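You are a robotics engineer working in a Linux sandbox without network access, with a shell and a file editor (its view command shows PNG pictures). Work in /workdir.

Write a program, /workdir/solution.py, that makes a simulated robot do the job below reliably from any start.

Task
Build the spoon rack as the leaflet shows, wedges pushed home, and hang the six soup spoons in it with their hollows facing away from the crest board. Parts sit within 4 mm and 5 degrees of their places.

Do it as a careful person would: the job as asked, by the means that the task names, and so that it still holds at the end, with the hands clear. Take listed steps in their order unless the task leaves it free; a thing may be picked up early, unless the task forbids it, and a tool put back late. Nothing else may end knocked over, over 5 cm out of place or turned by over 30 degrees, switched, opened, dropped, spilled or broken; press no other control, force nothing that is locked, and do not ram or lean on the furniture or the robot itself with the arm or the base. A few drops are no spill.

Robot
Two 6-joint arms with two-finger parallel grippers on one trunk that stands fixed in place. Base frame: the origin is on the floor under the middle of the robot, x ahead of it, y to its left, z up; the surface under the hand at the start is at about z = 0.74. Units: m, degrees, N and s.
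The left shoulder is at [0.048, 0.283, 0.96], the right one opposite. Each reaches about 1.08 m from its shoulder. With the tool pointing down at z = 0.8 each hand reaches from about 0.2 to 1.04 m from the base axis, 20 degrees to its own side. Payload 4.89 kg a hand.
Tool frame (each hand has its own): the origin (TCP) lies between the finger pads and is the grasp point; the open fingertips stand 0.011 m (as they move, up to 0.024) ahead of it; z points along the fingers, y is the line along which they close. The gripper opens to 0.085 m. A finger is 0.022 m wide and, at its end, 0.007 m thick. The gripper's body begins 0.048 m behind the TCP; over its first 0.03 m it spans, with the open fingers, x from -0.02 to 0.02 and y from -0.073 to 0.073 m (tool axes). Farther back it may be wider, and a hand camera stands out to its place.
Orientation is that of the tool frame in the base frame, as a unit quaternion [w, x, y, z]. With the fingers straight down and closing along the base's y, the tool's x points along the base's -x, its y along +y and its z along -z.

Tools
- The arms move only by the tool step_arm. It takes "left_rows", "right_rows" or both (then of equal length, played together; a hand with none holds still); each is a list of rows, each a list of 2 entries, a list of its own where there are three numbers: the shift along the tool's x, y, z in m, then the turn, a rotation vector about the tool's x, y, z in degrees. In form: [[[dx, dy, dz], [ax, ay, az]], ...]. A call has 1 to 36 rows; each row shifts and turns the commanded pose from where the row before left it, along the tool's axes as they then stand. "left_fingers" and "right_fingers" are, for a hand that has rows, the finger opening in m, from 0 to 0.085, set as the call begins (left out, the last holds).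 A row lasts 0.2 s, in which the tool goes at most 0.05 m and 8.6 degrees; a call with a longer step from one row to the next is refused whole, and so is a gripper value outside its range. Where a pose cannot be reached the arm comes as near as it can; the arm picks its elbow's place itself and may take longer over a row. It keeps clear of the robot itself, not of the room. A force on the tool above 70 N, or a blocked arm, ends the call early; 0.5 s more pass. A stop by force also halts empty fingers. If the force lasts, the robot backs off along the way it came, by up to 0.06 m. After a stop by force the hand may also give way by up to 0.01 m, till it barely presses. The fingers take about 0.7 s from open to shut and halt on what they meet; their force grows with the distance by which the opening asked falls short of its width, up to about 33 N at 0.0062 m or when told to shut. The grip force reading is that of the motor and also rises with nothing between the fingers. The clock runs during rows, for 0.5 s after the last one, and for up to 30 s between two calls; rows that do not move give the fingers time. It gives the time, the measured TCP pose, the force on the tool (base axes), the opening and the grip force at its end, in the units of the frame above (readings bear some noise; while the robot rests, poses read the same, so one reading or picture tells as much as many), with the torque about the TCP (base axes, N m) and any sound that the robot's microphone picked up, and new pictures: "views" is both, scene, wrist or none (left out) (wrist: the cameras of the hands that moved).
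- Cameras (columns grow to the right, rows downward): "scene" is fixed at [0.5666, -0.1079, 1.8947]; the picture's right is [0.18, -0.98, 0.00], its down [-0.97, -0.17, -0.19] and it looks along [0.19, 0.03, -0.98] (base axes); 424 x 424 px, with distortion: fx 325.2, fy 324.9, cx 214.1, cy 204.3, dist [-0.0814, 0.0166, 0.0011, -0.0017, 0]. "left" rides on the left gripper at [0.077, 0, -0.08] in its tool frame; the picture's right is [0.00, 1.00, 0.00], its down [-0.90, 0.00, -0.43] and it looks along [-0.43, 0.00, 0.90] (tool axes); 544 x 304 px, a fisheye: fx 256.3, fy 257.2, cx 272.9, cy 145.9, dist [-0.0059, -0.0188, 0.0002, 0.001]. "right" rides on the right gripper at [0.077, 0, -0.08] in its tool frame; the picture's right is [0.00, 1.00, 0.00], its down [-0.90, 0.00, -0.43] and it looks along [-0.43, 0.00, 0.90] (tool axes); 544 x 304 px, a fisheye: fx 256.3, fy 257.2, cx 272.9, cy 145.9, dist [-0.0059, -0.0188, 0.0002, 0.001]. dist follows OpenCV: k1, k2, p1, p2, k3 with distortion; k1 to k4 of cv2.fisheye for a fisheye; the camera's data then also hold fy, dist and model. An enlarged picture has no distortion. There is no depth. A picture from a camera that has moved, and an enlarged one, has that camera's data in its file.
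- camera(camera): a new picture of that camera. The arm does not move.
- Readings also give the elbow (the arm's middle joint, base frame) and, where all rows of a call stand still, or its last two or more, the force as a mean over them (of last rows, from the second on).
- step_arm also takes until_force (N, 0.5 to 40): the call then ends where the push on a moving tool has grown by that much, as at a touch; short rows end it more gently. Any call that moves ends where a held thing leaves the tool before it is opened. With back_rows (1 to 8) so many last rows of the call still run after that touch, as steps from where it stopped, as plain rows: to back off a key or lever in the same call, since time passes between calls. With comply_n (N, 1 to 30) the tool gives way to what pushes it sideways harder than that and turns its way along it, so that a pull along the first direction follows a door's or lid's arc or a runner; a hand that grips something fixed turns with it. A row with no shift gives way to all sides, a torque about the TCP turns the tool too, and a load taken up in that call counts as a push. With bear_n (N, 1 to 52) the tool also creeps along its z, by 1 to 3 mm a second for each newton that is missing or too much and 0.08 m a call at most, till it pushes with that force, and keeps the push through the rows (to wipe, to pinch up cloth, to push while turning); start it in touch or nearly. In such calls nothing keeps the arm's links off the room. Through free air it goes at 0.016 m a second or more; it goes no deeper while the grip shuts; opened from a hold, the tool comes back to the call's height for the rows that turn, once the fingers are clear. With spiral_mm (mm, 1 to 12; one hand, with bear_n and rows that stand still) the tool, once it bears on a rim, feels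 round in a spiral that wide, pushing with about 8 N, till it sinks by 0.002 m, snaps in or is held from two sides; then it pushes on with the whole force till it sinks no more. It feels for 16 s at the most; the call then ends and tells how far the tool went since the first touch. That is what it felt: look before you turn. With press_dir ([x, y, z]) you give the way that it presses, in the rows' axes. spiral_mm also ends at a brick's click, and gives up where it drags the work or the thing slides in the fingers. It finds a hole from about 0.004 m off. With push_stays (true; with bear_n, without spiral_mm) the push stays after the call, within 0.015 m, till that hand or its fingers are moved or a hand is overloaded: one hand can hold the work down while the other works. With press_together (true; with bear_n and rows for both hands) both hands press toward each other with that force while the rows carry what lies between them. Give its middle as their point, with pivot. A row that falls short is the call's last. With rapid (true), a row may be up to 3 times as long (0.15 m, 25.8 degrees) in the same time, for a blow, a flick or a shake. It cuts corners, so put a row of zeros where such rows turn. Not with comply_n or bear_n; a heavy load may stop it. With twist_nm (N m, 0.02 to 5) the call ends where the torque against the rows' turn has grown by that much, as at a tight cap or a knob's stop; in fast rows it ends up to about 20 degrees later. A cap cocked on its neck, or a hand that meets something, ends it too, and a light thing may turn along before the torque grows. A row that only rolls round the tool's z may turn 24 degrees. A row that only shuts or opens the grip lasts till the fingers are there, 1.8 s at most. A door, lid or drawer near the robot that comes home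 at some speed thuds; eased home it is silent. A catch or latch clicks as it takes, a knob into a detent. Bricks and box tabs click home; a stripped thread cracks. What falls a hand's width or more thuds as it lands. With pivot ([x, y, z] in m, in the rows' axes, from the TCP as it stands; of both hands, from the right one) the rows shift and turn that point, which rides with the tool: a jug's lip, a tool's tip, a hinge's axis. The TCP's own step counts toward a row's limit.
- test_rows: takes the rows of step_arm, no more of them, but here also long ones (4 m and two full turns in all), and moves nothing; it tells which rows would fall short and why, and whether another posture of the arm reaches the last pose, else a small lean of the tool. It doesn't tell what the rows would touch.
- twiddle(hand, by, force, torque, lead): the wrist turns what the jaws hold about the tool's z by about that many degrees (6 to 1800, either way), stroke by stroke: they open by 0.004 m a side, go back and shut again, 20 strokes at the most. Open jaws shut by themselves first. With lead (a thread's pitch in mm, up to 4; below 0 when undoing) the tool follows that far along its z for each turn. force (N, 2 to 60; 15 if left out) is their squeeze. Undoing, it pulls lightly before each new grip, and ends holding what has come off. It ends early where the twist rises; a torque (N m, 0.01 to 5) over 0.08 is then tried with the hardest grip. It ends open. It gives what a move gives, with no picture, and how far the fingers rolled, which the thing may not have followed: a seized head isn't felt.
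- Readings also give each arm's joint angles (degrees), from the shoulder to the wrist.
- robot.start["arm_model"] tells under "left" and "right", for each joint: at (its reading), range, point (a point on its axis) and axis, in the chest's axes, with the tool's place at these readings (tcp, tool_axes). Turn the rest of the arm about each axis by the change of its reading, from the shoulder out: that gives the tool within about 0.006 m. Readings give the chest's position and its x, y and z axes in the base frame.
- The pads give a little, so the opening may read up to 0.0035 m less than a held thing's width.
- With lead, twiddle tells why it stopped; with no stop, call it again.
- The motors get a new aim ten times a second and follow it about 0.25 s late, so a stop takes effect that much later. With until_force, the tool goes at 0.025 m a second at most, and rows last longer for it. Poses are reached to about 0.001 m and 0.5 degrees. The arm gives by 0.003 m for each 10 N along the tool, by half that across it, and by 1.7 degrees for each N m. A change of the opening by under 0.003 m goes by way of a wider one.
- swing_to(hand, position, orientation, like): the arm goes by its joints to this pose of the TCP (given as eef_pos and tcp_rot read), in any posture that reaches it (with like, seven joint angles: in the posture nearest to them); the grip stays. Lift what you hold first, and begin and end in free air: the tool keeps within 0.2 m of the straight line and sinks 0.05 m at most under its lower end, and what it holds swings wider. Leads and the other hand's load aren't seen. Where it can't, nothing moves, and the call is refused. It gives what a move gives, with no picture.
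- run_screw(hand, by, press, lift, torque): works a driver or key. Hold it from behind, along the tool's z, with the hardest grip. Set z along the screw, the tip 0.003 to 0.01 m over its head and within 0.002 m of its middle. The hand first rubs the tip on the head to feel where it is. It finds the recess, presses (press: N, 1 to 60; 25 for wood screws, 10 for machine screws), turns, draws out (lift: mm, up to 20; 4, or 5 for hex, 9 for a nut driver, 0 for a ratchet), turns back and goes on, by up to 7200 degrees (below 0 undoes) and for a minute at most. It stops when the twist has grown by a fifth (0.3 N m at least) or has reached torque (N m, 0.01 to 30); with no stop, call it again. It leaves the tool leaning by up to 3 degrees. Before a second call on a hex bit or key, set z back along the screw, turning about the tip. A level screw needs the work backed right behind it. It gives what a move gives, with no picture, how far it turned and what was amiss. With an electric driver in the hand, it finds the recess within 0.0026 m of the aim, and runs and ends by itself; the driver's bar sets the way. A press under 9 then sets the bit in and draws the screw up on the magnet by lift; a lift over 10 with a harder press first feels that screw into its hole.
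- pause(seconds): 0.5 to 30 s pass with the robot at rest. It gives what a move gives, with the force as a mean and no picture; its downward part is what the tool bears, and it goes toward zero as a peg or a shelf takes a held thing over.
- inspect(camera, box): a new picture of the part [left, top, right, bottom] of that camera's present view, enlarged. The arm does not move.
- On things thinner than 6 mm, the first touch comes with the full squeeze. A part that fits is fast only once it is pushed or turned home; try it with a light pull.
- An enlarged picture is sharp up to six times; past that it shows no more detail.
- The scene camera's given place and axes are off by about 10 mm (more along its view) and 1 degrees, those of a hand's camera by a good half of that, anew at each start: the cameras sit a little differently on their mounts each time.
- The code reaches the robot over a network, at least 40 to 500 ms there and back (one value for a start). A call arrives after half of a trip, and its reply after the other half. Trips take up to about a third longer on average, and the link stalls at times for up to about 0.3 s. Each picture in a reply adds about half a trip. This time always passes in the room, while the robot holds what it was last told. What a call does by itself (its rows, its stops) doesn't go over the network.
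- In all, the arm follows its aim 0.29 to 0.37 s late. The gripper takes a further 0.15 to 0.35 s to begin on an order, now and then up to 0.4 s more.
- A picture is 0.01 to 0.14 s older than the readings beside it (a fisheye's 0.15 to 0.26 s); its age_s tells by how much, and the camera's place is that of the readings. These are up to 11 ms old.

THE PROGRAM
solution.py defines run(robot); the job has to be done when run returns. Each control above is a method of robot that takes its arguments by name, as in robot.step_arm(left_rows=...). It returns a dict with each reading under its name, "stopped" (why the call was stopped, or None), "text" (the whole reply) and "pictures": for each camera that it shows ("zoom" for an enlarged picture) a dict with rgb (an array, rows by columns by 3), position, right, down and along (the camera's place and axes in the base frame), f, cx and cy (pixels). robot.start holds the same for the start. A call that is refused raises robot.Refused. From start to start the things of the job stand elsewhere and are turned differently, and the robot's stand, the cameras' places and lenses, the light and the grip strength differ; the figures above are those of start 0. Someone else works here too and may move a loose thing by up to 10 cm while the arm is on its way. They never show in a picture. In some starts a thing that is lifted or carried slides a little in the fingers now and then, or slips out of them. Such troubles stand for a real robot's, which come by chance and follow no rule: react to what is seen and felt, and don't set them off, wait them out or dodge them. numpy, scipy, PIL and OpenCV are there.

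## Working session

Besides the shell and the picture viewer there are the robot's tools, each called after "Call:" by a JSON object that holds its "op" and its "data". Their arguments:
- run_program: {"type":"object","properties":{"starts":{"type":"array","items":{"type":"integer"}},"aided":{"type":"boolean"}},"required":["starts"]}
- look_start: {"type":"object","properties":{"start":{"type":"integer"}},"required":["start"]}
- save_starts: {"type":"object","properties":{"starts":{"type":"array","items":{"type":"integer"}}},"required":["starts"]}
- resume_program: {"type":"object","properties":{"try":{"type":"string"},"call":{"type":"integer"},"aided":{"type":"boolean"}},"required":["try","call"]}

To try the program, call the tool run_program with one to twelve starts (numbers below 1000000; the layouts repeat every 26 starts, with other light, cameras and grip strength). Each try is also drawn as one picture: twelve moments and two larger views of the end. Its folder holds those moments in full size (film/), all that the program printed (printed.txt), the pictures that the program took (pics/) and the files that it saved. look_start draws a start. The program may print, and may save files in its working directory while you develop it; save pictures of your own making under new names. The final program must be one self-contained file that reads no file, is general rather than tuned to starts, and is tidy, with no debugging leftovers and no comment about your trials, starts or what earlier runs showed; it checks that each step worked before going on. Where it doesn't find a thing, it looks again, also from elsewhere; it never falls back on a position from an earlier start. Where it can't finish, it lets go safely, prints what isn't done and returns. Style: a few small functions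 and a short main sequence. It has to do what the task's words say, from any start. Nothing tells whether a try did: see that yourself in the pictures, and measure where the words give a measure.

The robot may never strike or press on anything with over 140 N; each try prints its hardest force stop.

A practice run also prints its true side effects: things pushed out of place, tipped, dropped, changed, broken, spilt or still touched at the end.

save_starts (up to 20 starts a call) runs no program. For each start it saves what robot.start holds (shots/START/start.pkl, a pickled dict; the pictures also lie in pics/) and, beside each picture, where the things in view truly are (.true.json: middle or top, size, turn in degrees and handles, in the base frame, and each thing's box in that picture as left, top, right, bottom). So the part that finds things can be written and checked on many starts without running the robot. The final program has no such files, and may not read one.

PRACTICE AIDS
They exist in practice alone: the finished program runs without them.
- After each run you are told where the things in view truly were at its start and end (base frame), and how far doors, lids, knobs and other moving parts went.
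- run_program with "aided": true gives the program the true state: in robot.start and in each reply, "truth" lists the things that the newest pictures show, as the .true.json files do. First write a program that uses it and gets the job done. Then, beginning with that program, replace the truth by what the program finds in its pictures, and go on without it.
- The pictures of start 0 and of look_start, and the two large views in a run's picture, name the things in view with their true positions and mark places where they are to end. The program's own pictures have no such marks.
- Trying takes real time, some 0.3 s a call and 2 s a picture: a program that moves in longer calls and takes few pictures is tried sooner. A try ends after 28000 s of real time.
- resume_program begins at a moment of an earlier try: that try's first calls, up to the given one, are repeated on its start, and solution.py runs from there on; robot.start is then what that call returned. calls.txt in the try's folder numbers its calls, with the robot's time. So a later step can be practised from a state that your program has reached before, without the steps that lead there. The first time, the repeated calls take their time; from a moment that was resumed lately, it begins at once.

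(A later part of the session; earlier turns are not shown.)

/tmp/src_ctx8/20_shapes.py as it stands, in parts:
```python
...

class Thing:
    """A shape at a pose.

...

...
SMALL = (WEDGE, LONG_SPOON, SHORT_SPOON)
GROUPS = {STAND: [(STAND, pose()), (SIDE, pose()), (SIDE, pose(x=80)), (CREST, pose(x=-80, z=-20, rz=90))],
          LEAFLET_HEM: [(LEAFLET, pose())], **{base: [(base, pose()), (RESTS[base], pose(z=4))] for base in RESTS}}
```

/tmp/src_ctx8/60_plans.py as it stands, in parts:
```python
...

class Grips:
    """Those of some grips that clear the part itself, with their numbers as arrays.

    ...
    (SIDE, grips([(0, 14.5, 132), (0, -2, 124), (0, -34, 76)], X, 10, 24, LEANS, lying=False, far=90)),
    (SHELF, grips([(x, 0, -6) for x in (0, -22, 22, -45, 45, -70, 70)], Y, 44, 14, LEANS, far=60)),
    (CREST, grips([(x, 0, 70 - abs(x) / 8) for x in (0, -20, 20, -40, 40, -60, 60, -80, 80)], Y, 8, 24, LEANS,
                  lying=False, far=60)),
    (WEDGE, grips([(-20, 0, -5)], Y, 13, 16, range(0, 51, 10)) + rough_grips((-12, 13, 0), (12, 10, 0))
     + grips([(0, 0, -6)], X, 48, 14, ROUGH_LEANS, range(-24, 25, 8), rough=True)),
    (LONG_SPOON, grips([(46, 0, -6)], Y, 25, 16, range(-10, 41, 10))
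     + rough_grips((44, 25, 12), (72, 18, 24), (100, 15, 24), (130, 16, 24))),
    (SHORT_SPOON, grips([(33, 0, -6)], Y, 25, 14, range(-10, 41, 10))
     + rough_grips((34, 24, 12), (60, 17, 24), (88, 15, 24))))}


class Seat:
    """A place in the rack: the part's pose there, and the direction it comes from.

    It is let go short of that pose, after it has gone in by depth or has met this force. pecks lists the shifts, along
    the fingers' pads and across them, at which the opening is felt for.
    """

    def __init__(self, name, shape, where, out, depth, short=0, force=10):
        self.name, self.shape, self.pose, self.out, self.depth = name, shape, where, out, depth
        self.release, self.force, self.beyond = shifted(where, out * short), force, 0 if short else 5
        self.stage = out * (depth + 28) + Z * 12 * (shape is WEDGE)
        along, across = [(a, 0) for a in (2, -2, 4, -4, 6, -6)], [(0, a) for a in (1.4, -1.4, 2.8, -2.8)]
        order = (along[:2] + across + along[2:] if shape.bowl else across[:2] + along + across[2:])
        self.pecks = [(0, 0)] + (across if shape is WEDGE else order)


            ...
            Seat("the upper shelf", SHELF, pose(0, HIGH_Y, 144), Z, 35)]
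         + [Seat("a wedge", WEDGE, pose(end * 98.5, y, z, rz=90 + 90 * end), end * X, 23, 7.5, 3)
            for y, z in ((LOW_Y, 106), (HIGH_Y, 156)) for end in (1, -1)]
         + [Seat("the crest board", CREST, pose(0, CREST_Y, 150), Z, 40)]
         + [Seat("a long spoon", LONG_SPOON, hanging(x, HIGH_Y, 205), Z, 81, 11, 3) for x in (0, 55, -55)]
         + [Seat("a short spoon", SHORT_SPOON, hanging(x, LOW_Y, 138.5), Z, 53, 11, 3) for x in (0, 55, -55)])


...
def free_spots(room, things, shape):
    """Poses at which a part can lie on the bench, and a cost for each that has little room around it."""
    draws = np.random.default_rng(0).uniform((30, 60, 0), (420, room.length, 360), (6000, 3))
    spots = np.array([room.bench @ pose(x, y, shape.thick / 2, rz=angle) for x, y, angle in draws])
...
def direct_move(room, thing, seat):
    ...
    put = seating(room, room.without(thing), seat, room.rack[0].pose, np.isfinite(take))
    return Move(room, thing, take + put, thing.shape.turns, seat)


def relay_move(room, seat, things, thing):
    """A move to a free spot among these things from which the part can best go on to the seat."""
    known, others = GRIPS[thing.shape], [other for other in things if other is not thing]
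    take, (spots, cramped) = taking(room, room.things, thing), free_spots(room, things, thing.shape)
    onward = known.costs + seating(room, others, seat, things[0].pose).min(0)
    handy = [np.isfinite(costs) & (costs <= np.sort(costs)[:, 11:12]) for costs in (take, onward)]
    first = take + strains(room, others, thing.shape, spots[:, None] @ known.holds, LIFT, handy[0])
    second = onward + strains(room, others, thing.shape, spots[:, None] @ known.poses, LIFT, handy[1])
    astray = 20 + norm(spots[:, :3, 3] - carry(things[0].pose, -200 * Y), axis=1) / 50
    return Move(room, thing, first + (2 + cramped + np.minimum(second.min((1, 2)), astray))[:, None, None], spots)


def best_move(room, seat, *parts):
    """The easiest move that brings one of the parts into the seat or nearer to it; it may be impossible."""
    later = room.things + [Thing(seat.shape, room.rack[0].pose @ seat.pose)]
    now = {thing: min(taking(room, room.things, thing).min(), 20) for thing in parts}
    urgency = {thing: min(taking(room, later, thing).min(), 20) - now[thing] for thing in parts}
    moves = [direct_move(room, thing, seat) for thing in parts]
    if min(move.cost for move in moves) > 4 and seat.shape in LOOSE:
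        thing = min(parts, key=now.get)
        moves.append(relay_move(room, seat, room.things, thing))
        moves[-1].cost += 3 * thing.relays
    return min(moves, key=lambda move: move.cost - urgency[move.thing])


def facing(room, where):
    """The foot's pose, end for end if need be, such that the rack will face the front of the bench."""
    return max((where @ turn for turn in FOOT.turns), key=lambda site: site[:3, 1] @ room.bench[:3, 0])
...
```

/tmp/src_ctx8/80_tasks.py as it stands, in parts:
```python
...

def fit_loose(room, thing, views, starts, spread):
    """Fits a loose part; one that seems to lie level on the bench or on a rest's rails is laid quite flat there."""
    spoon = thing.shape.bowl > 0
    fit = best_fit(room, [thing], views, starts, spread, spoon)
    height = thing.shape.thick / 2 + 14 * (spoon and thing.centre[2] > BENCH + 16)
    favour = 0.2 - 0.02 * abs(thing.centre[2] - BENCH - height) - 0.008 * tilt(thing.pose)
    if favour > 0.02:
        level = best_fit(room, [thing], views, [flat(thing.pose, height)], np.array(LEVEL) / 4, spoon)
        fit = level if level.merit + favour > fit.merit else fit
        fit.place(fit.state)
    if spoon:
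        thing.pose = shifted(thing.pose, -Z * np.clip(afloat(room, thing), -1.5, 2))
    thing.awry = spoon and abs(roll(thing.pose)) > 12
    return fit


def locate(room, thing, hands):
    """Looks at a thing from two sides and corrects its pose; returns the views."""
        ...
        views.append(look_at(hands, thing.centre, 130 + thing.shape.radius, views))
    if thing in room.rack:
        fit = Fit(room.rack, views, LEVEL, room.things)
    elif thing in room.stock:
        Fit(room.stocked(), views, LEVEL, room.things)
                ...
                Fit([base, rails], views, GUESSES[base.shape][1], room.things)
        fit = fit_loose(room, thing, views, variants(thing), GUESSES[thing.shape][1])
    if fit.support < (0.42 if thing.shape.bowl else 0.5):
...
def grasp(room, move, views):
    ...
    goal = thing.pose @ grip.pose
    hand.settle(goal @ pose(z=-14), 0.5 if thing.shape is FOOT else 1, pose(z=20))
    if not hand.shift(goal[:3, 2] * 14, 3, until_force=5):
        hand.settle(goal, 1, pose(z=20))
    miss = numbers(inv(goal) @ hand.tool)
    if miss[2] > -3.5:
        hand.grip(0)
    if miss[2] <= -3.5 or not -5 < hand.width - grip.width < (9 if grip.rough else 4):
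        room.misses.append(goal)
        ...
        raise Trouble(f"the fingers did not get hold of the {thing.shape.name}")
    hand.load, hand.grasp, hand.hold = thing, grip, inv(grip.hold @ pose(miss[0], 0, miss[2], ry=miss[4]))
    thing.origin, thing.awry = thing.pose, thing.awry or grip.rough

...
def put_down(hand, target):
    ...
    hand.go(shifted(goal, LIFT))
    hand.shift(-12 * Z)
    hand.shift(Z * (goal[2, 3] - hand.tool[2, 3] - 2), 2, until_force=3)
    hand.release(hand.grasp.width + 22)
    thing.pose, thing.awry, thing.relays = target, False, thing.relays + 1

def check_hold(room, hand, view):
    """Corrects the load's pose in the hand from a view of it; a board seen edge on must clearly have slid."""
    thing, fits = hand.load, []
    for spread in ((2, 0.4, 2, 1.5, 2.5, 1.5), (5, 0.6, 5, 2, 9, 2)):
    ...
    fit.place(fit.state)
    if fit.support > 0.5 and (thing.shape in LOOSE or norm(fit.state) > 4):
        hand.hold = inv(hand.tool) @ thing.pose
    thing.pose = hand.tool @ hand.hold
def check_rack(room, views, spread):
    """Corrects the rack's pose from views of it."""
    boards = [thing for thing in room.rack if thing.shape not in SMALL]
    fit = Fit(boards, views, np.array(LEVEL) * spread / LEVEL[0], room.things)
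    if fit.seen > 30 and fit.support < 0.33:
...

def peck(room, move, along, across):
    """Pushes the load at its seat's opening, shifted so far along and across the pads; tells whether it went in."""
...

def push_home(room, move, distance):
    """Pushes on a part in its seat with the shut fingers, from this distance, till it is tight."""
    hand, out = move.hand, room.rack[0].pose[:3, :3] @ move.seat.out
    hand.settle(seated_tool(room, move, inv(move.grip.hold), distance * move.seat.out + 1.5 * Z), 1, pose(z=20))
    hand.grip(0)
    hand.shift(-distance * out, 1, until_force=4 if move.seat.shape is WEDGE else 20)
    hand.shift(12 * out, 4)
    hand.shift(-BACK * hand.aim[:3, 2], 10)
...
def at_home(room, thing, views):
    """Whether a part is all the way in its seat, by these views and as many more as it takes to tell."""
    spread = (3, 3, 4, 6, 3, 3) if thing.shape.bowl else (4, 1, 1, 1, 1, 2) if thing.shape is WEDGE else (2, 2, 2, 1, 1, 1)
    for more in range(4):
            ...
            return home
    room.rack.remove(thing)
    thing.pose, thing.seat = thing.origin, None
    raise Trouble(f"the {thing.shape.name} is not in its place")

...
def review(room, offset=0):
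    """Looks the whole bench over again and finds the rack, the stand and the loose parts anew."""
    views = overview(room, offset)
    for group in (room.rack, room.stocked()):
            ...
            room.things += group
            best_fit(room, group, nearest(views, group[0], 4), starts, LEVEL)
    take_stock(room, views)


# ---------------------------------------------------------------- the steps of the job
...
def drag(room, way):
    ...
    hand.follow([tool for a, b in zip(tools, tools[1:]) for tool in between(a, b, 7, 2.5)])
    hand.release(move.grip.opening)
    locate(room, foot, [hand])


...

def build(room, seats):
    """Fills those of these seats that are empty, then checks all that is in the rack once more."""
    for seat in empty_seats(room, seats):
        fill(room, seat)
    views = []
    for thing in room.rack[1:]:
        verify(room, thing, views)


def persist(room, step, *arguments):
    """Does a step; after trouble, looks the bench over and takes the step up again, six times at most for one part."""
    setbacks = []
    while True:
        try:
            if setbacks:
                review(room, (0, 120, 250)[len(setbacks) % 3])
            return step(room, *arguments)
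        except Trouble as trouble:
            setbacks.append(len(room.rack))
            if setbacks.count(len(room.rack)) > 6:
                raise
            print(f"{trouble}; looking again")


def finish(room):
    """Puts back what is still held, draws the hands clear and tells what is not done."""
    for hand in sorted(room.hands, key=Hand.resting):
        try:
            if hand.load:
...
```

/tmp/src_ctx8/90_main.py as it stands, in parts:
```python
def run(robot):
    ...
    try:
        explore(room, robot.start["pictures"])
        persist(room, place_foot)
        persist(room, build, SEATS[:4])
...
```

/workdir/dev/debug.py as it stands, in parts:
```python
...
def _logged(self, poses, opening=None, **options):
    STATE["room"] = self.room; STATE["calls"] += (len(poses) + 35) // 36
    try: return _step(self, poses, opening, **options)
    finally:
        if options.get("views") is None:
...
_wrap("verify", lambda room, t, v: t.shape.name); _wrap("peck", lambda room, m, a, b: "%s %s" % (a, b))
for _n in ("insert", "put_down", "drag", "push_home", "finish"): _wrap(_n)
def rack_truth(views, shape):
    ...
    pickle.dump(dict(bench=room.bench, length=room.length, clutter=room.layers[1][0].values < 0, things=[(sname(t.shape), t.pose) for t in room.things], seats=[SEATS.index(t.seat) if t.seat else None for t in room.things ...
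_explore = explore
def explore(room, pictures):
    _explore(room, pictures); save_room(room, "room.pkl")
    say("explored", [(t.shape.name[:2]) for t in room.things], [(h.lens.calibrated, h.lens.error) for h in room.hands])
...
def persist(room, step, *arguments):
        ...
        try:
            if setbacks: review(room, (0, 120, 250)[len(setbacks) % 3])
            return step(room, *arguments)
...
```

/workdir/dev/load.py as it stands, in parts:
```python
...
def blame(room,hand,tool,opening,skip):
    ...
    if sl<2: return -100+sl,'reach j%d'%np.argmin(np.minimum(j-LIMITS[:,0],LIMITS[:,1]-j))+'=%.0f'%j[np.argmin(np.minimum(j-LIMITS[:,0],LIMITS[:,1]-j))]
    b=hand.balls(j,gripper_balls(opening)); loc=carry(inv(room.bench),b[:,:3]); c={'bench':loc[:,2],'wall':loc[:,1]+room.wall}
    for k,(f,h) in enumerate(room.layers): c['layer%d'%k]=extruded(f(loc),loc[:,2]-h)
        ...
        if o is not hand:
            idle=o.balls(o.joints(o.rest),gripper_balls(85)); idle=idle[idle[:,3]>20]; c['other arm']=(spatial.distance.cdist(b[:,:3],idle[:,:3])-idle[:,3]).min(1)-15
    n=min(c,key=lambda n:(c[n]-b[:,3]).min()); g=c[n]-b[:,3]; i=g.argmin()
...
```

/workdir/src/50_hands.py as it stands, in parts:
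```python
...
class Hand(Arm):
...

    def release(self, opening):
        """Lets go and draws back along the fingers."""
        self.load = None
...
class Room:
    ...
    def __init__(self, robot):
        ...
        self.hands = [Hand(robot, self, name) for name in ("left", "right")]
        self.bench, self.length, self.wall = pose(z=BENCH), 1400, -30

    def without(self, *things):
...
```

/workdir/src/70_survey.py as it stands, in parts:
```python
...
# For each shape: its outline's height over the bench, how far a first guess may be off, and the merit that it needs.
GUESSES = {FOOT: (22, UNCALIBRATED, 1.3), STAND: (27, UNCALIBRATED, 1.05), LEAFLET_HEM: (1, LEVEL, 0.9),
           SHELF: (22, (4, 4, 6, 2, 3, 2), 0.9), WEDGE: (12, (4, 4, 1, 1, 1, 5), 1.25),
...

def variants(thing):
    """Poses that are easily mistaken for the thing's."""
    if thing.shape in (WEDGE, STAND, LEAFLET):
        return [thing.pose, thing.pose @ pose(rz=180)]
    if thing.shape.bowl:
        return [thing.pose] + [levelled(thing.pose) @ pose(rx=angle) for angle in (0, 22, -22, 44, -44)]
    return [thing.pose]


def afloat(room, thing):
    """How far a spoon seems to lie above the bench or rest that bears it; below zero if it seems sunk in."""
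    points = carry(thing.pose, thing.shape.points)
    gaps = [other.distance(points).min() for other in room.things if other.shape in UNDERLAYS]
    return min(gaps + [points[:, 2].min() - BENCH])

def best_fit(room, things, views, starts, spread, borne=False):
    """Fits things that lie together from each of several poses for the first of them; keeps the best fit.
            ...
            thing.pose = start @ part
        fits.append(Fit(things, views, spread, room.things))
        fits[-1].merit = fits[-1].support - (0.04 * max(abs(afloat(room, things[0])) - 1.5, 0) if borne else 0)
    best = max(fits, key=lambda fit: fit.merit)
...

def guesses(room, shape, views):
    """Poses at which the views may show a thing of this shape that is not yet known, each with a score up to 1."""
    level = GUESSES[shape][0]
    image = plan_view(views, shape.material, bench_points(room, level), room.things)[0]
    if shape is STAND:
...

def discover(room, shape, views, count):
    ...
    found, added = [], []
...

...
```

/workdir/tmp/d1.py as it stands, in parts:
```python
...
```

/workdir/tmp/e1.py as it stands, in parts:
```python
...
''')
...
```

```bash
cd /workdir; cat > tmp/e3.py <<'E'
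exec(open('/workdir/dev/sub.py').read())
sub('20_shapes.py','''GROUPS = {STAND''','''# For a part that may come to lie overturned, seen from its usual pose on the bench: the pose it then has, and one in
# which to let it go so that it falls into the usual one.
OVERTURNED = {WEDGE: (pose(z=-0.55, rx=90) @ pose(rz=-3.7), pose(z=7, rx=25)),
              **dict.fromkeys(SMALL[1:], (pose(z=0.5, rx=180) @ pose(ry=-1.7), pose(x=-10, z=17, ry=-58)))}
GROUPS = {STAND''',
'''class Thing:
''','''class Thing:
''')
open('/workdir/src/20_shapes.py','a').write('''

def attitudes(shape, where, height=0):
    """The poses in which a part can lie at this place and heading, on a level surface so high over the bench."""
    usual = flat(where, height + shape.thick / 2)
    return [usual] + [usual @ lying for lying in OVERTURNED.get(shape, ())[:1]]


def laid(shape, where, height=0):
    """The nearest of those poses."""
    return min(attitudes(shape, where, height), key=lambda attitude: remoteness(attitude, where))
''')
sub('60_plans.py','''class Grips:
''','''def overturned(shape, candidates):
    """These grips, for a part that lies overturned."""
    for grip in candidates:
        grip.pose, grip.hold = inv(OVERTURNED[shape][0]) @ [grip.pose, grip.hold]
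    return candidates


class Grips:
''',
'''    (SHELF, grips([(x, 0, -6) for x in (0, -22, 22, -45, 45, -70, 70)], Y, 44, 14, LEANS, far=60)),
    (CREST, grips([(x, 0, 70 - abs(x) / 8) for x in (0, -20, 20, -40, 40, -60, 60, -80, 80)], Y, 8, 24, LEANS,
                  lying=False, far=60)),
''','''    (SHELF, grips([(x, 0, -6) for x in (0, -22, 22, -45, 45, -70, 70)], Y, 44, 14, LEANS, far=60)
     + grips([(x, 0, z) for z in (-6, -2) for x in (0, -45, 45)], Y, 44, 14, range(-48, 49, 16), (0,), range(-36, 37, 12),
             rough=True, far=60)),
    (CREST, grips([(x, 0, z - abs(x) / 8) for z in (54, 70) for x in (0, -20, 20, -40, 40, -60, 60, -80, 80)], Y, 8, 24,
                  LEANS, lying=False, far=60)),
''',
'''     + grips([(0, 0, -6)], X, 48, 14, ROUGH_LEANS, range(-24, 25, 8), rough=True)),
''','''     + grips([(0, 0, -6)], X, 48, 14, ROUGH_LEANS, range(-24, 25, 8), rough=True)
     + overturned(WEDGE, grips([(0, 0, -6)], X, 48, 14, ROUGH_LEANS, (0, -16, 16), rough=True)
                  + rough_grips((-12, 12, 0)))),
''',
'''     + rough_grips((44, 25, 12), (72, 18, 24), (100, 15, 24), (130, 16, 24))),
''','''     + rough_grips((44, 25, 12), (72, 18, 24), (100, 15, 24), (130, 16, 24))
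     + overturned(LONG_SPOON, rough_grips((44, 25, 0), (130, 16, 0)))),
''',
'''     + rough_grips((34, 24, 12), (60, 17, 24), (88, 15, 24))))}
''','''     + rough_grips((34, 24, 12), (60, 17, 24), (88, 15, 24))
     + overturned(SHORT_SPOON, rough_grips((34, 24, 0), (88, 15, 0)))))}
# Shifts along the fingers' pads and across them, to either side, at which a part feels for its opening.
PECKS = {SIDE: [(0, 0.8), (2.5, 0), (0, 1.6), (5, 0), (0, 2.4)], WEDGE: [(0, 1.4), (0, 2.8)],
         SHELF: [(0.8, 0), (1.6, 0), (0, 1.8), (2.4, 0)], CREST: [(3, 0), (0, 1.4), (6, 0), (0, 2.8), (9, 0)],
         **dict.fromkeys(SMALL[1:], [(2, 0), (0, 1.4), (0, 2.8), (4, 0), (6, 0)])}
''',
'''    It is let go short of that pose, after it has gone in by depth or has met this force. pecks lists the shifts, along
    the fingers' pads and across them, at which the opening is felt for.
    """

    def __init__(self, name, shape, where, out, depth, short=0, force=10):
        self.name, self.shape, self.pose, self.out, self.depth = name, shape, where, out, depth
        self.release, self.force, self.beyond = shifted(where, out * short), force, 0 if short else 5
        self.stage = out * (depth + 28) + Z * 12 * (shape is WEDGE)
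        along, across = [(a, 0) for a in (2, -2, 4, -4, 6, -6)], [(0, a) for a in (1.4, -1.4, 2.8, -2.8)]
        order = (along[:2] + across + along[2:] if shape.bowl else across[:2] + along + across[2:])
        self.pecks = [(0, 0)] + (across if shape is WEDGE else order)
''','''    The part enters its opening the distance mouth before that pose, and is pushed on with this force till it is short
    of it. There the fingers open by spare.
    """

    def __init__(self, name, shape, where, out, mouth, short=0, force=10, spare=10):
        self.name, self.shape, self.pose, self.out, self.depth = name, shape, where, out, mouth - short
        self.release, self.force, self.spare, self.beyond = shifted(where, out * short), force, spare, 0 if short else 5
        self.stage = out * (self.depth + 28) + Z * 12 * (shape is WEDGE)
        self.pecks = [(0, 0)] + [np.multiply(sign, shifts) for shifts in PECKS[shape] for sign in (1, -1)]
''',
'end * X, 23, 7.5, 3)','end * X, 30.5, 7.5, 3)',
'''         + [Seat("a long spoon", LONG_SPOON, hanging(x, HIGH_Y, 205), Z, 81, 11, 3) for x in (0, 55, -55)]
         + [Seat("a short spoon", SHORT_SPOON, hanging(x, LOW_Y, 138.5), Z, 53, 11, 3) for x in (0, 55, -55)])
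''','''         + [Seat(name, shape, hanging(x, y, z), Z, mouth, short, 3, spare)
            for name, shape, y, z, mouth in (("a long spoon", LONG_SPOON, HIGH_Y, 205, 92),
                                             ("a short spoon", SHORT_SPOON, LOW_Y, 138.5, 64))
            for x, short, spare in ((55, 20, 21), (-55, 20, 21), (0, 11, 15))])
''',
'uniform((30, 60, 0), (420','uniform((55, 60, 0), (420',
'''    return Move(room, thing, take + put, thing.shape.turns, seat)
''','''    way = remoteness(room.rack[0].pose @ seat.pose @ thing.shape.turns, thing.pose, 0) / 200
    return Move(room, thing, take + put + (way - way.min())[:, None, None], thing.shape.turns, seat)
''',
'''    """A move to a free spot among these things from which the part can best go on to the seat."""
    known, others = GRIPS[thing.shape], [other for other in things if other is not thing]
    take, (spots, cramped) = taking(room, room.things, thing), free_spots(room, things, thing.shape)
    onward = known.costs + seating(room, others, seat, things[0].pose).min(0)
    handy = [np.isfinite(costs) & (costs <= np.sort(costs)[:, 11:12]) for costs in (take, onward)]
    first = take + strains(room, others, thing.shape, spots[:, None] @ known.holds, LIFT, handy[0])
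    second = onward + strains(room, others, thing.shape, spots[:, None] @ known.poses, LIFT, handy[1])
    astray = 20 + norm(spots[:, :3, 3] - carry(things[0].pose, -200 * Y), axis=1) / 50
    return Move(room, thing, first + (2 + cramped + np.minimum(second.min((1, 2)), astray))[:, None, None], spots)
''','''    """A move to a free spot among these things from which the part can best go on to the seat.

    An overturned part is turned back on the way, or else is brought to where that can be done.
    """
    known, others = GRIPS[thing.shape], [other for other in things if other is not thing]
    take, (spots, cramped) = taking(room, room.things, thing), free_spots(room, things, thing.shape)

    def reaching(places, tools, costs):
        handy = np.isfinite(costs) & (costs <= np.sort(costs)[..., 11:12])
        return costs + strains(room, others, thing.shape, places[:, None] @ tools, LIFT, handy)

    def relay(places, costs, onward):
        astray = 20 + norm(places[:, :3, 3] - carry(things[0].pose, -200 * Y), axis=1) / 50
        later = 2 + cramped + remoteness(places, thing.pose) / 500 + np.minimum(onward.min((1, 2)), astray)
        return Move(room, thing, reaching(places, known.holds, costs) + later[:, None, None], places)

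    seated = reaching(spots, known.poses, known.costs + seating(room, others, seat, things[0].pose).min(0))
    if abs(roll(thing.origin if thing in room.loads() else thing.pose)) < 65 or thing.shape not in OVERTURNED:
        return relay(spots, take, seated)
    lying, drop = OVERTURNED[thing.shape]
    unfit = np.where(np.maximum(lying @ known.holds, drop @ known.holds)[:, 2, 2] < -0.2, 0, np.inf)
    move = relay(spots @ drop, take + unfit, seated)
    if np.isinf(move.cost):
        move = relay(spots @ lying, take, reaching(spots @ lying, known.poses, known.costs + unfit))
    return move
''')
sub('70_survey.py','''def variants(thing):
    """Poses that are easily mistaken for the thing's."""
    if thing.shape in (WEDGE, STAND, LEAFLET):
        return [thing.pose, thing.pose @ pose(rz=180)]
    if thing.shape.bowl:
        return [thing.pose] + [levelled(thing.pose) @ pose(rx=angle) for angle in (0, 22, -22, 44, -44)]
    return [thing.pose]
''','''def variants(room, thing):
    """Poses that are easily mistaken for the thing's; there are more where it may have fallen."""
    shape, fallen = thing.shape, thing.shape in room.dropped
    ends = [pose(), pose(rz=180)] if shape in (WEDGE, STAND, LEAFLET) else [pose()]
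    rolls = [pose(rx=angle) for angle in (0, 22, -22, 44, -44)] if shape.bowl or fallen and shape is SHELF else [pose()]
    rolls += [lying @ pose(rx=angle) for lying in OVERTURNED.get(shape, ())[:fallen]
              for angle in ((0, 20, -20) if shape.bowl else (0,))]
    return [thing.pose] * (len(rolls) > 2) + [levelled(thing.pose) @ end @ rolled for end in ends for rolled in rolls]


def leeway(room, shape):
    """How far a first guess at the pose of a thing of this shape may be off."""
    return np.maximum(GUESSES[shape][1], (0, 0, 5, 6, 6, 0)) if shape in room.dropped else GUESSES[shape][1]
''',
'''    """How far a spoon seems to lie above the bench or rest that bears it; below zero if it seems sunk in."""
''','''    """How far a part seems to lie above the bench, rest or board that bears it; below zero if it seems sunk in."""
''',
'for other in room.things if other.shape in UNDERLAYS]','for other in room.without(thing) if other.shape not in SMALL]',
'''def guesses(room, shape, views):
    """Poses at which the views may show a thing of this shape that is not yet known, each with a score up to 1."""
    level = GUESSES[shape][0]
''','''def guesses(room, shape, views, raised=0):
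    """Poses at which the views may show a thing of this shape that is not yet known, each with a score up to 1."""
    level = GUESSES[shape][0] + raised
''',
'''def discover(room, shape, views, count):''','''def discover(room, shape, views, count, raised=0):''',
'guesses(room, shape, views)[:count + 4]','guesses(room, shape, views, raised)[:count + 4]',
'''        starts = [where] if shape.bowl else variants(things[0])
        fit = best_fit(room, things, nearest(views, things[0], 3 if shape in LOOSE else 1), starts, GUESSES[shape][1])
''','''        starts = [where] if shape.bowl and shape not in room.dropped else variants(room, things[0])
        fit = best_fit(room, things, nearest(views, things[0], 3 if shape in LOOSE else 1), starts, leeway(room, shape))
''',
'''    """Finds the parts that lie about, and the rests and other clutter under and between them."""
    room.things = [thing for thing in room.things
                   if thing.seat or thing in room.loads() or thing.shape not in (*LOOSE, *UNDERLAYS)]
    for shape, count in LOOSE.items():
        discover(room, shape, views, count - sum(thing.shape is shape for thing in room.things))
''','''    """Finds the parts that lie about or have fallen on something, and the rests and other clutter between them."""
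    room.things = [thing for thing in room.things if thing.seat or thing.shape not in (*LOOSE, *UNDERLAYS)]
    for raised in (0, 22, 100, 150):
        for shape, count in LOOSE.items():
            if not raised or shape in room.dropped:
                discover(room, shape, views, count - sum(thing.shape is shape for thing in room.things), raised)
''',
'LEAFLET_HEM: (1, LEVEL, 0.9)','LEAFLET_HEM: (1, LEVEL, 0.75)',
'''    """Finds the bench and all that is on it, and calibrates the hand cameras on the way."""
    views = [View(pictures["scene"], Lens(pictures["scene"]))] + [hand.view(pictures[hand.name]) for hand in room.hands]
    room.bench, room.layers = find_bench(views, 3000), [blanket(265)]
    for hand in room.hands:
        hand.withdraw()
    views = overview(room)
    room.rack = insist(room, FOOT, views)
    calibrate(views, room.rack[0])
    room.bench = find_bench(views, 800)
    room.stock = insist(room, STAND, views)
    insist(room, LEAFLET_HEM, views)
    room.length = working_length(room, views)
    room.layers, close = [blanket(130, room.length), blanket(45)], []
    for hand in room.hands:
        if len(vantages(hand, room.rack[0].centre, 250, [], 0)) > 5:
            for _ in range(5):
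                close.append(look_at([hand], room.rack[0].centre, 250, [v for v in close if v.lens is hand.lens], 75))
    calibrate(views + close, room.rack[0])
    room.bench, room.wall = find_bench(views, 800), 30
    Fit(room.stock, nearest(views + close, room.stock[0], 5), LEVEL, room.things)
    take_stock(room, views)
''','''    """Finds the bench in the first pictures, and draws the arms clear of its wall."""
    views = [View(pictures["scene"], Lens(pictures["scene"]))] + [hand.view(pictures[hand.name]) for hand in room.hands]
    room.bench, room.layers = find_bench(views, 3000), [blanket(265)]
    for hand in room.hands:
        hand.withdraw()


def survey(room):
    """Finds all that is on the bench, and calibrates the hand cameras on the foot."""
    views, room.things, close = overview(room), [], []
    room.bench = find_bench(views, 800)
    room.rack, room.stock, leaflet = (insist(room, shape, views) for shape in (FOOT, STAND, LEAFLET_HEM))
    room.length = working_length(room, views)
    room.layers = [blanket(130, room.length), blanket(45)]
    for hand in room.hands:
        if len(vantages(hand, room.rack[0].centre, 250, [], 0)) > 5:
            for _ in range(5):
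                close.append(look_at([hand], room.rack[0].centre, 250, [v for v in close if v.lens is hand.lens], 75))
    if calibrate(views + close, room.rack[0]) > 0.4 or not room.working():
        raise Trouble("the views of the foot do not agree")
    room.bench, room.wall = find_bench(views, 800), 30
    best_fit(room, room.stock, nearest(views + close, room.stock[0], 5), [flat(room.stock[0].pose, STAND.thick)], LEVEL)
    Fit(leaflet, nearest(views, leaflet[0], 3), LEVEL, room.things)
    take_stock(room, views)
''','def explore(room, pictures):','def orient(room, pictures):')
E
python tmp/e3.py; grep -n "explored" runs/01[78]*/log.txt | sed 's/.*\] \[(/[(/' | cut -c1-170 | head -12
```

```text
[(True, array([ 2.1, -4.8,  2. , -0.7,  0.3, -0.1,  0. ])), (True, array([-3.1,  3.5, -3.7, -0. , -0.1, -0.4,  0.2]))]
[(True, array([ 1.4,  3.8, -0.5,  0.1,  0.1,  0.2,  0. ])), (True, array([ 5.7,  6. ,  2.2, -0.1,  0.1,  0.1,  0.3]))]
[(True, array([-2.1, -2.2, -1.3,  0. ,  0.5,  0.3, -0.4])), (True, array([1.1, 4.3, 9.3, 0.4, 0.1, 0.7, 0. ]))]
[(True, array([ 7.1,  0.8,  2.2, -0.1, -0.8, -0.1, -0.3])), (True, array([-3. , -1.5, -6.8, -0.5,  0. ,  0.2,  0.2]))]
[(True, array([ 6.5,  0.4, -5. , -0.2,  0.3, -0.4, -0.1])), (True, array([ 0.4,  1.8, -2.5, -0.6, -0.4,  0.5,  0.1]))]
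[(True, array([ 5.1,  4.6,  6.8,  0.2, -0.5,  0.6, -0.3])), (True, array([ 1.7,  6.8,  6.6, -0.1,  0. , -0. ,  0.1]))]
[(True, array([-3.1,  3.6, -4.4, -0. ,  0.6, -0.2,  0.1])), (True, array([ 2.7, -4.8, -1.5, -0.6, -0.2, -0.1,  0.3]))]
[(True, array([ 3.1,  1.1, -5.5, -0.2, -0.1,  0.3, -0.3])), (True, array([-1.9, -1.4, -0.1,  0.4,  0.3, -0.3,  0.2]))]
[(True, array([ 1.4,  5.2,  7. , -0.3,  0.2, -0.1,  0.1])), (True, array([ 3.1,  3.4,  5.8, -0.2, -0.3, -0.1,  0.1]))]
[(True, array([ 5.8,  3. , -0.1, -0. ,  0.5, -0.3,  0.1])), (True, array([ 1. ,  1.5,  6.1,  0.3,  0.5,  0. , -0. ]))]
[(True, array([ 2.2,  2.9, -4.9,  0.5, -0.5, -0.1, -0. ])), (True, array([-4.5, -0.7, -2.7,  0.4,  0.6,  0.1,  0.1]))]
[(True, array([-4.4,  0.7,  5.3,  0.3, -0.2, -0.4,  0. ])), (True, array([-1. , -4.4, -0.4, -0. , -0.3, -0.2,  0.1]))]
```

```bash
cd /workdir; cat > tmp/e4.py <<'E'
exec(open('/workdir/dev/sub.py').read())
sub('70_survey.py','for raised in (0, 22, 100, 150):','for raised in (0, 22, 115, 165):',
'''        found.append((score + fit.support, things))
''','''        if not raised or abs(afloat(room, things[0])) < 5:
            found.append((score + fit.support, things))
''',
'''    views, room.things, close = overview(room), [], []
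''','''    room.things, room.layers, room.length = [], [blanket(265)], 1400
    views, close = overview(room), []
''')
sub('50_hands.py','''        self.bench, self.length, self.wall = pose(z=BENCH), 1400, -30
''','''        self.bench, self.length, self.wall = pose(z=BENCH), None, -30
''',
'''    def release(self, opening):
''','''    def adopt(self, thing, grip):
        """Takes a thing on which the fingers have shut as the load; the pads have squared and centred it."""
        miss = numbers(inv(thing.pose @ grip.pose) @ self.tool)
        self.load, self.grasp, self.hold = thing, grip, inv(grip.hold @ pose(miss[0], 0, miss[2], ry=miss[4]))

    def release(self, opening):
''')
s=open('/workdir/src/80_tasks.py').read()
def between_(a,b): return s[s.index(a):s.index(b)]
sub('80_tasks.py',between_('def fit_loose','def locate'),'''def fit_loose(room, thing, views, starts, spread):
    """Fits a loose part; one that seems to lie level on the bench or on a rest's rails is laid quite flat there."""
    spoon = thing.shape.bowl > 0
    fit = best_fit(room, [thing], views, starts, spread, spoon)
    lying = laid(thing.shape, thing.pose, 14 * (spoon and thing.centre[2] > BENCH + 16))
    favour = 0.2 - 0.02 * abs(thing.centre[2] - carry(lying, thing.shape.centre)[2]) - 0.008 * apart(lying, thing.pose)[1]
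    if favour > 0.02:
        level = best_fit(room, [thing], views, [lying], np.array(LEVEL) / 4, spoon, shifted(pose(), thing.centre))
        fit = level if level.merit + favour > fit.merit else fit
        fit.place(fit.state)
    if spoon:
        thing.pose = shifted(thing.pose, -Z * np.clip(afloat(room, thing), -1.5, 2))
    thing.awry = abs(roll(thing.pose)) > 12
    return fit


''',
'variants(thing), GUESSES[thing.shape][1])','variants(room, thing), leeway(room, thing.shape))',
'''    if thing in room.rack:
        fit = Fit(room.rack, views, LEVEL, room.things)
''','''    if thing in room.rack:
        fit = best_fit(room, room.rack, views, [flat(known, FOOT.thick)], LEVEL)
''',
'''    hand.settle(goal @ pose(z=-14), 0.5 if thing.shape is FOOT else 1, pose(z=20))
    if not hand.shift(goal[:3, 2] * 14, 3, until_force=5):
        hand.settle(goal, 1, pose(z=20))
    miss = numbers(inv(goal) @ hand.tool)
    if miss[2] > -3.5:
        hand.grip(0)
    if miss[2] <= -3.5 or not''','''    if not (hand.settle(goal @ pose(z=-14), 0.5 if thing.shape is FOOT else 1, pose(z=20))
            or hand.shift(goal[:3, 2] * 14, 3, until_force=5)):
        hand.settle(goal, 1, pose(z=20))
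    short = (inv(hand.tool) @ goal)[2, 3] > 3.5
    if not short:
        hand.grip(0)
    if short or not''',
'''    hand.load, hand.grasp, hand.hold = thing, grip, inv(grip.hold @ pose(miss[0], 0, miss[2], ry=miss[4]))
''','''    hand.adopt(thing, grip)
''',
'''    hand.shift(-12 * Z)
    hand.shift(Z * (goal[2, 3] - hand.tool[2, 3] - 2), 2, until_force=3)
''','''    hand.shift(Z * (goal[2, 3] - hand.tool[2, 3] - 2), 3, until_force=3)
''',
'thing.pose, thing.awry, thing.relays = target, False, thing.relays + 1','thing.pose, thing.awry, thing.relays = laid(thing.shape, target) if thing.shape in LOOSE else target, False, thing.relays + 1',
'''    """Corrects the load's pose in the hand from a view of it; a board seen edge on must clearly have slid."""
''','''    """Corrects the load's pose in the hand from a view of it."""
''',
'''    if fit.support > 0.5 and (thing.shape in LOOSE or norm(fit.state) > 4):
''','''    if fit.support > 0.5:
''',
between_('def peck','def push_home'),'''def standing_out(room, move):
    """How far each point of the load is yet from where it is to be let go, along its way in."""
    site, seat = room.rack[0].pose, move.seat
    return carry(move.thing.pose - site @ seat.release @ move.target, seat.shape.balls[:, :3]) @ site[:3, :3] @ seat.out


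def peck(room, move, along, across):
    """Pushes the load at its seat's opening, shifted so far along and across the pads; tells whether it went in."""
    hand, seat, view = move.hand, move.seat, move.hand.look()
    if seat.shape in LOOSE:
        check_hold(room, hand, view)
    check_rack(room, [view], 1.5)
    goal, out = seated_tool(room, move, hand.hold, 0 * Z), room.rack[0].pose[:3, :3] @ seat.out
    aside = 3 * Z if seat.shape is WEDGE else np.cross(goal[:3, 1], out) * along
    points = carry(hand.hold, seat.shape.balls[:, :3])
    lead = points @ goal[:3, :3].T @ out
    tip = pose(*points[lead < lead.min() + 1].mean(0))
    if not hand.settle(shifted(goal, out * (seat.depth + 7) + aside + goal[:3, 1] * across), tip=tip):
        if seat.shape is WEDGE:
            hand.shift(-6 * Z, 0.5, until_force=1.5)
        hand.shift(-14 * out, 1.5, until_force=min(seat.force, 5))
        if seat.shape is SHELF:
            check_hold(room, hand, hand.look())
    if standing_out(room, move).max() < seat.depth - 3:
        hand.shift(-out * (standing_out(room, move).mean() + seat.beyond), 2, until_force=seat.force)
        if seat.shape is SHELF or standing_out(room, move).max() < 8:
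            return True
    hand.shift(out * max(seat.depth + 12 - standing_out(room, move).min(), 8), 6)
    return False


def regrip(room, move):
    """Stands a side on the foot beside its slot, or the crest board in the forks, and grips it anew.

    That undoes any sliding in the fingers, which is hard to measure on a board that is seen edge on.
    """
    hand, thing, seat, grip = move.hand, move.thing, move.seat, move.grip
    aside, heights = (-0.12 * seat.pose[:3, 3], (20,)) if seat.shape is SIDE else (0 * X, (0, 15, 40))
    hand.shift(LIFT, 6)
    hand.hold = inv(grip.hold) @ pose(z=-45)
    hand.go(seated_tool(room, move, hand.hold, aside + (seat.depth + 10) * Z))
    hand.shift(-(seat.depth + 63 - heights[0]) * Z, 2.5, until_force=2.5)
    hand.load, along = None, abs(seat.shape.plane[:3, 0])
    hand.grip(grip.width + 5)
    starts = [room.rack[0].pose @ pose(*aside + height * Z) @ seat.pose @ move.target for height in heights]
    view = hand.look()
    check_rack(room, [view], 4)
    best_fit(room, [thing], [view], starts, np.r_[(0.7 + 7 * along) * (1, 1, 0.01), along + 0.01])
    hand.settle(thing.pose @ grip.pose, 1)
    hand.grip(0)
    if abs(hand.width - grip.width) > 4:
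        hand.release(grip.opening)
        raise Trouble(f"the fingers lost the {thing.shape.name}")
    hand.adopt(thing, grip)
    hand.shift(12 * Z, 4)


def feel_in(room, move):
    """Carries the load to its seat and feels for the opening; tells whether it went in."""
    hand, seat = move.hand, move.seat
    stage = seated_tool(room, move, hand.hold, seat.stage)
    if seat.shape in LOOSE:
        hand.go(stage)
    elif not hand.go(stage, until_force=2.5) and peck(room, move, 0, 0):
        return True
    else:
        regrip(room, move)
    return any(peck(room, move, *shifts) for shifts in seat.pecks)


def insert(room, move):
    """Brings the load into its seat and lets go."""
    hand, thing, seat = move.hand, move.thing, move.seat
    if not feel_in(room, move):
        hand.shift(room.rack[0].pose[:3, :3] @ (seat.stage - seat.out * (seat.depth + 12)))
        thing.awry = seat.shape in LOOSE
        room.dropped.add(seat.shape)
        raise Trouble(f"{seat.name} did not go in")
    hand.load, thing.pose, thing.seat = None, room.rack[0].pose @ seat.pose @ move.target, seat
    room.rack.append(thing)
    if seat.shape is WEDGE:
        hand.grip(move.grip.width + seat.spare)
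        push_home(room, move, 27)
    else:
        hand.release(move.grip.width + seat.spare)


''',
'''    hand.settle(seated_tool(room, move, inv(move.grip.hold), distance * move.seat.out + 1.5 * Z), 1, pose(z=20))
    hand.grip(0)
    hand.shift(-distance * out, 1, until_force=4 if move.seat.shape is WEDGE else 20)
''','''    if not hand.settle(seated_tool(room, move, inv(move.grip.hold), distance * move.seat.out + 1.5 * Z), 1, pose(z=20)):
        hand.grip(0)
        hand.shift(-distance * out, 1, until_force=4 if move.seat.shape is WEDGE else 20)
''',
between_('    spread = (3, 3, 4, 6, 3, 3) if','    room.rack.remove(thing)'),'''    spread = (4, 3, 3, 3, 6, 3) if thing.shape.bowl else (3, 1, 1, 1, 1, 2) if thing.shape is WEDGE else (2, 2, 2, 1, 1, 1)
    for more in range(4):
        for _ in range(max(2 - len(views), more > 0)):
            views.append(look_at(room.working(), thing.centre, 230, views[-3:]))
            check_rack(room, views[-2:], 3)
        seated, out = thing.pose, room.rack[0].pose[:3, :3] @ thing.seat.out
        fit = best_fit(room, [thing], views[-2:], [shifted(seated, out * far) for far in (0, 6, 12, 18)], spread)
        home, thing.pose = thing.shape.bowl > 0 or (thing.pose - seated)[:3, 3] @ out < 2.2, seated
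        if fit.support > 0.5 and (home and fit.seen > 35 or more > 1):
            return home
''',
'''    thing.pose, thing.seat = thing.origin, None
''','''    room.dropped.add(thing.shape)
    thing.pose, thing.seat = thing.origin, None
''',
'''    """Looks the whole bench over again and finds the rack, the stand and the loose parts anew."""
''','''    """Looks the whole bench over again and finds the rack, the stand and, with empty hands, the loose parts anew."""
''',
'''            best_fit(room, group, nearest(views, group[0], 4), starts, LEVEL)
    take_stock(room, views)
''','''            best_fit(room, group, nearest(views, group[0], 4), starts, LEVEL)
    if not room.loads():
        take_stock(room, views)
''',
'''    hand.release(move.grip.opening)
    locate(room, foot, [hand])
''','''    hand.release(move.grip.opening)
    locate(room, foot, [hand])
''',
between_('def build','def finish'),'''def build(room, seats):
    """Checks all that is in the rack and fills those of these seats that are empty, till none is left."""
    while True:
        views = []
        for thing in [] if room.loads() else room.rack[1:]:
            verify(room, thing, views)
        if not empty_seats(room, seats):
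            return
        for seat in empty_seats(room, seats):
            fill(room, seat)


def persist(room, step, *arguments):
    """Does a step; after trouble, looks the bench over and takes the step up again, eight times at most for one part."""
    setbacks = []
    while True:
        try:
            if setbacks and step is not survey:
                review(room, (0, 120, 250)[len(setbacks) % 3])
            return step(room, *arguments)
        except Trouble as trouble:
            setbacks.append(len(room.rack))
            if setbacks.count(len(room.rack)) > 8:
                raise
            print(f"{trouble}; looking again")


''')
sub('70_survey.py','def best_fit(room, things, views, starts, spread, borne=False):','def best_fit(room, things, views, starts, spread, borne=False, pivot=None):',
'Fit(things, views, spread, room.things))\n        fits','Fit(things, views, spread, room.things, pivot))\n        fits')
sub('90_main.py','''        explore(room, robot.start["pictures"])
''','''        orient(room, robot.start["pictures"])
        persist(room, survey)
''')
E
python tmp/e4.py; grep -n "def put_down" -A10 src/80_tasks.py
```

```text
81:def put_down(hand, target):
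82-    """Lowers the load at a pose till it is borne, and lets go."""
83-    thing, goal = hand.load, target @ inv(hand.hold)
84-    hand.go(shifted(goal, LIFT))
85-    hand.shift(Z * (goal[2, 3] - hand.tool[2, 3] - 2), 3, until_force=3)
86-    hand.release(hand.grasp.width + 22)
87-    thing.pose, thing.awry, thing.relays = laid(thing.shape, target) if thing.shape in LOOSE else target, False, thing.relays + 1
88-
89-
90-def check_hold(room, hand, view):
91-    """Corrects the load's pose in the hand from a view of it."""
```

```bash
cd /workdir; export OMP_NUM_THREADS=1 OPENBLAS_NUM_THREADS=1; cat > tmp/e5.py <<'E'
exec(open('/workdir/dev/sub.py').read())
sub('80_tasks.py','laid(thing.shape, target) if thing.shape in LOOSE else target, False','laid(thing.shape, target), False',
'''    """Corrects the rack's pose from views of it."""
    boards = [thing for thing in room.rack if thing.shape not in SMALL]
''','''    """Corrects the rack's pose from views of its boards, or of the foot alone till both sides stand."""
    boards = [thing for thing in room.rack if thing.shape not in SMALL] if len(room.rack) > 2 else room.rack[:1]
''',
'''    hand.go(seated_tool(room, move, hand.hold, aside + (seat.depth + 10) * Z))
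''','''    above = seated_tool(room, move, hand.hold, aside + (seat.depth + 10) * Z)
    hand.go(above)
    hand.settle(above, 1)
''')
import re
p='/workdir/dev/load.py'; s=open(p).read()
s=s.replace('b=hand.balls(j,gripper_balls(opening))','b=np.r_[hand.chain(j)[1],placed(tool,gripper_balls(opening))]').replace("idle=o.balls(o.joints(o.rest),gripper_balls(85)); idle=idle[idle[:,3]>20];","idle=o.idle;")
open(p,'w').write(s)
p='/workdir/dev/debug.py'; s=open(p).read()
s=s.replace('''_explore = explore
def explore(room, pictures):
    _explore(room, pictures); save''','''_survey = survey
def survey(room):
    try: _survey(room)
    except Trouble as e: say("!! TROUBLE", e); raise
    save''').replace('"push_home", "finish")','"push_home", "finish", "regrip")').replace("if setbacks: review(","if setbacks and step is not survey: review(")
s=s.replace('''    try: return _step(self, poses, opening, **options)
    finally:''','''    if self.load and len(poses) > 7: say("     carry z", [int(carry(p @ self.hold, self.load.shape.centre)[2] - BENCH) for p in poses[::max(len(poses) // 10, 1)]])
    try: return _step(self, poses, opening, **options)
    finally:''')
open(p,'w').write(s)
p='/workdir/tmp/d1.py'; s=open(p).read()
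s=s.replace("explore=lambda *a: None;","orient=survey=lambda *a: None;").replace("def best_fit(room,things,views,starts,spread,borne=False):","def best_fit(room,things,views,starts,spread,borne=False,pivot=None):")
s=s.replace("VERB=sys.argv[1]=='v'","""VERB=sys.argv[1]=='v'
_route=Hand.route
def route(self,goal,opening=0):
    t=time.time(); P=_route(self,goal,opening)
    if self.load and P and VERB:
        L=np.array([placed(inv(self.room.bench)@p@self.hold,self.load.shape.balls)[:,:3] for p in P]); k=np.linspace(0,len(P)-1,12).astype(int)
        print('       %.1fs n%d low'%(time.time()-t,len(P)),L[k,:,2].min(1).astype(int),'x',L[k,:,0].mean(1).astype(int))
    return P
Hand.route=route
def build(room,seats):
    for seat in empty_seats(room,seats): fill(room,seat)
""")
open(p,'w').write(s)
E
python tmp/e5.py; timeout 560 python tmp/d1.py v 0
```

```text
   foot r w20 at[115   1  -3] lean16 tw0 b0 0.1 to [876.  47. -84.]
   side l w10 at[  0   2 112] lean20 tw0 b0 0.2 seat
   side l w10 at[  0  14 119] lean0 tw0 b0 0.0 seat
       0.1s n6 low [42 42 42 43 43 44 44 46 46 47 47 49] x [263 263 263 260 260 257 257 253 253 248 248 242]
   shelf l w44 at[ 0  0 -3] lean10 tw0 b0 0.0 seat
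       0.8s n13 low [ 64  83 100 118 139 161 166 167 169 170 171 173] x [123 125 127 128 129 129 143 156 168 179 189 202]
   shelf l w44 at[-2  0 -1] lean20 tw0 b0 0.2 seat
       2.0s n17 low [ 37  41  48  94 117 163 182 217 218 221 221 223] x [ 63  70  79 101 109 128 154 201 217 238 246 256]
   wedge l w13 at[-20   0  -4] lean0 tw0 b0 2.9 to [708. 348.  13.]
       0.1s n6 low [33 33 33 34 34 35 35 37 37 37 37 33] x [69 69 69 79 79 80 80 80 80 78 78 72]
   wedge r w13 at[-12   0   4] lean50 tw0 b0 0.8 seat
       9.7s n42 low [ 34  37  46  42  50  40  41  47  45  84 134 133] x [ 84 108 122 103 122 128 123 140 199 227 234 219]
   wedge l w13 at[-17   0   2] lean30 tw0 b0 2.1 seat
       1.3s n13 low [ 35  37  43  69  94 113 128 132 133 133 133 134] x [ 86  90  93 107 119 127 133 143 153 161 169 185]
   wedge l w13 at[-20   0  -4] lean0 tw0 b0 2.9 to [696. 253.  -5.]
       0.1s n16 low [33 33 33 33 33 33 33 32 32 32 32 34] x [142 139 135 128 124 120 110 105 100  88  81  60]
   wedge r w13 at[-15   0   3] lean40 tw0 b0 0.5 seat
       5.6s n39 low [ 33  32  35  50 106  86  62  45  53 135 179 184] x [ 81  99  96  78  86 132 155 232 276 286 287 273]
   wedge l w10 at[12  0 -5] lean0 tw0 b0 3.2 to [723. 309. 160.]
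       0.1s n5 low [34 34 34 34 34 34 34 34 34 34 34 33] x [137 137 137 127 127 127 115 115 115 103 103  90]
   wedge l w13 at[-20   0  -2] lean10 tw0 b0 0.0 seat
       0.6s n23 low [ 32  30  29  28  28  30  36  69 126 169 187 184] x [ 94 102 111 122 134 147 163 189 223 241 244 239]
   crest b l w8 at[-32   0  39] lean40 tw0 b0 1.0 seat
       0.5s n35 low [ 42  43  37  33  31  32  39  82 150 190 217 240] x [273 287 304 317 329 339 353 357 340 330 321 297]
   long as r w25 at[46  0 -5] lean0 tw0 b0 0.0 seat
       4.3s n22 low [ 38  35  41  40  45  62 101 142 175 220 219 200] x [109 109 117 143 169 186 205 213 211 199 228 261]
   long as r w25 at[46  0 -5] lean0 tw0 b0 0.0 seat
       3.4s n30 low [ 52  50  42  39  65  89  68  45 104 144 234 200] x [126 169 188 181 170 157 149 133 161 173 189 249]
   long as r w25 at[46  0 -3] lean10 tw0 b0 0.1 seat
       3.7s n32 low [ 34  43  46  36  32  36  38  48 110 178 214 200] x [ 94 101 122 131 134 138 136 133 164 181 203 255]
   short c r w25 at[33  0 -3] lean10 tw0 b0 0.3 seat
       4.3s n33 low [ 44  40  37  40  41  43  41  43  46  85 149 150] x [329 337 328 301 241 177 170 154 129 137 157 207]
   short c r w25 at[33  0 -3] lean10 tw0 b0 3.7 to [ 767.  233. -176.]
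   short c r w17 at[65  0  2] lean40 tw25 b0 6.6 to [700. 234.  39.]
the rack is built and the spoons hang in it
0 sim802 cpu198 [no free way for the left arm] [no free way for the right arm] [no free way for the right arm]
```

```bash
cd /workdir; export OMP_NUM_THREADS=1 OPENBLAS_NUM_THREADS=1; cat > tmp/d4.py <<'E'
src=open('/workdir/tmp/d1.py').read()
src=src.replace("    return P\nHand.route","""    if self.load and not P:
        ends=np.array([self.aim,goal]); b=self.bulk(); print('FAIL %.1fs'%(time.time()-t),self.clearance(self.joints(ends),b),self.joints(ends),[blame(self.room,self,e,self.width,[self.load]) for e in ends])
        pickle.dump((ends,self.hold,self.width,self.name,self.room.things.index(self.load),[t.pose for t in self.room.things],[t.seat and SEATS.index(t.seat) for t in self.room.things]),open('/workdir/tmp/fail%d.pkl'%len(FAILS),'wb')); FAILS.append(1)
    return P
FAILS=[]
Hand.route""")
exec(src)
E
timeout 560 python tmp/d4.py q 0
```

```text
FAIL 15.3s [14. 28.] [[ -2.19  42.34  69.42 131.61  87.44  -7.05]
 [ 24.34  64.71  25.26 107.38  99.99  28.95]] [(np.float64(42.75358506787049), 'side3 ball60(r14) sl61'), (np.float64(156.02177435320027), 'foot0 ball24(r0) sl17')]
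FAIL 16.5s [34. 34.] [[  3.96  57.99  54.54 122.51  90.6    3.43]
 [ 37.38  73.05  25.76 107.14  95.55  33.47]] [(np.float64(41.2255223605939), "rest's rails15 ball22(r0) sl47"), (np.float64(34.99999999999977), 'bench ball23(r0) sl18')]
FAIL 14.6s [27.78 34.  ] [[ -7.84  59.28  69.72 162.63 113.08  30.52]
 [ 36.96  66.52  55.49 162.    88.77  -1.47]] [(np.float64(27.78010122081139), 'wall ball11(r46) sl48'), (np.float64(35.0), 'bench ball23(r0) sl40')]
the rack is built and the spoons hang in it
0 sim802 cpu213 foR0> siL0 [no free way for the left arm] siL0 shL0 shL0 weL3> weR1 weL2 weL3> weR1 weL3> weL0 crL1 loR0 loR0 loR0 shR0 shR4> [no free way for the right arm] shR7> [no free way for the right arm]
```

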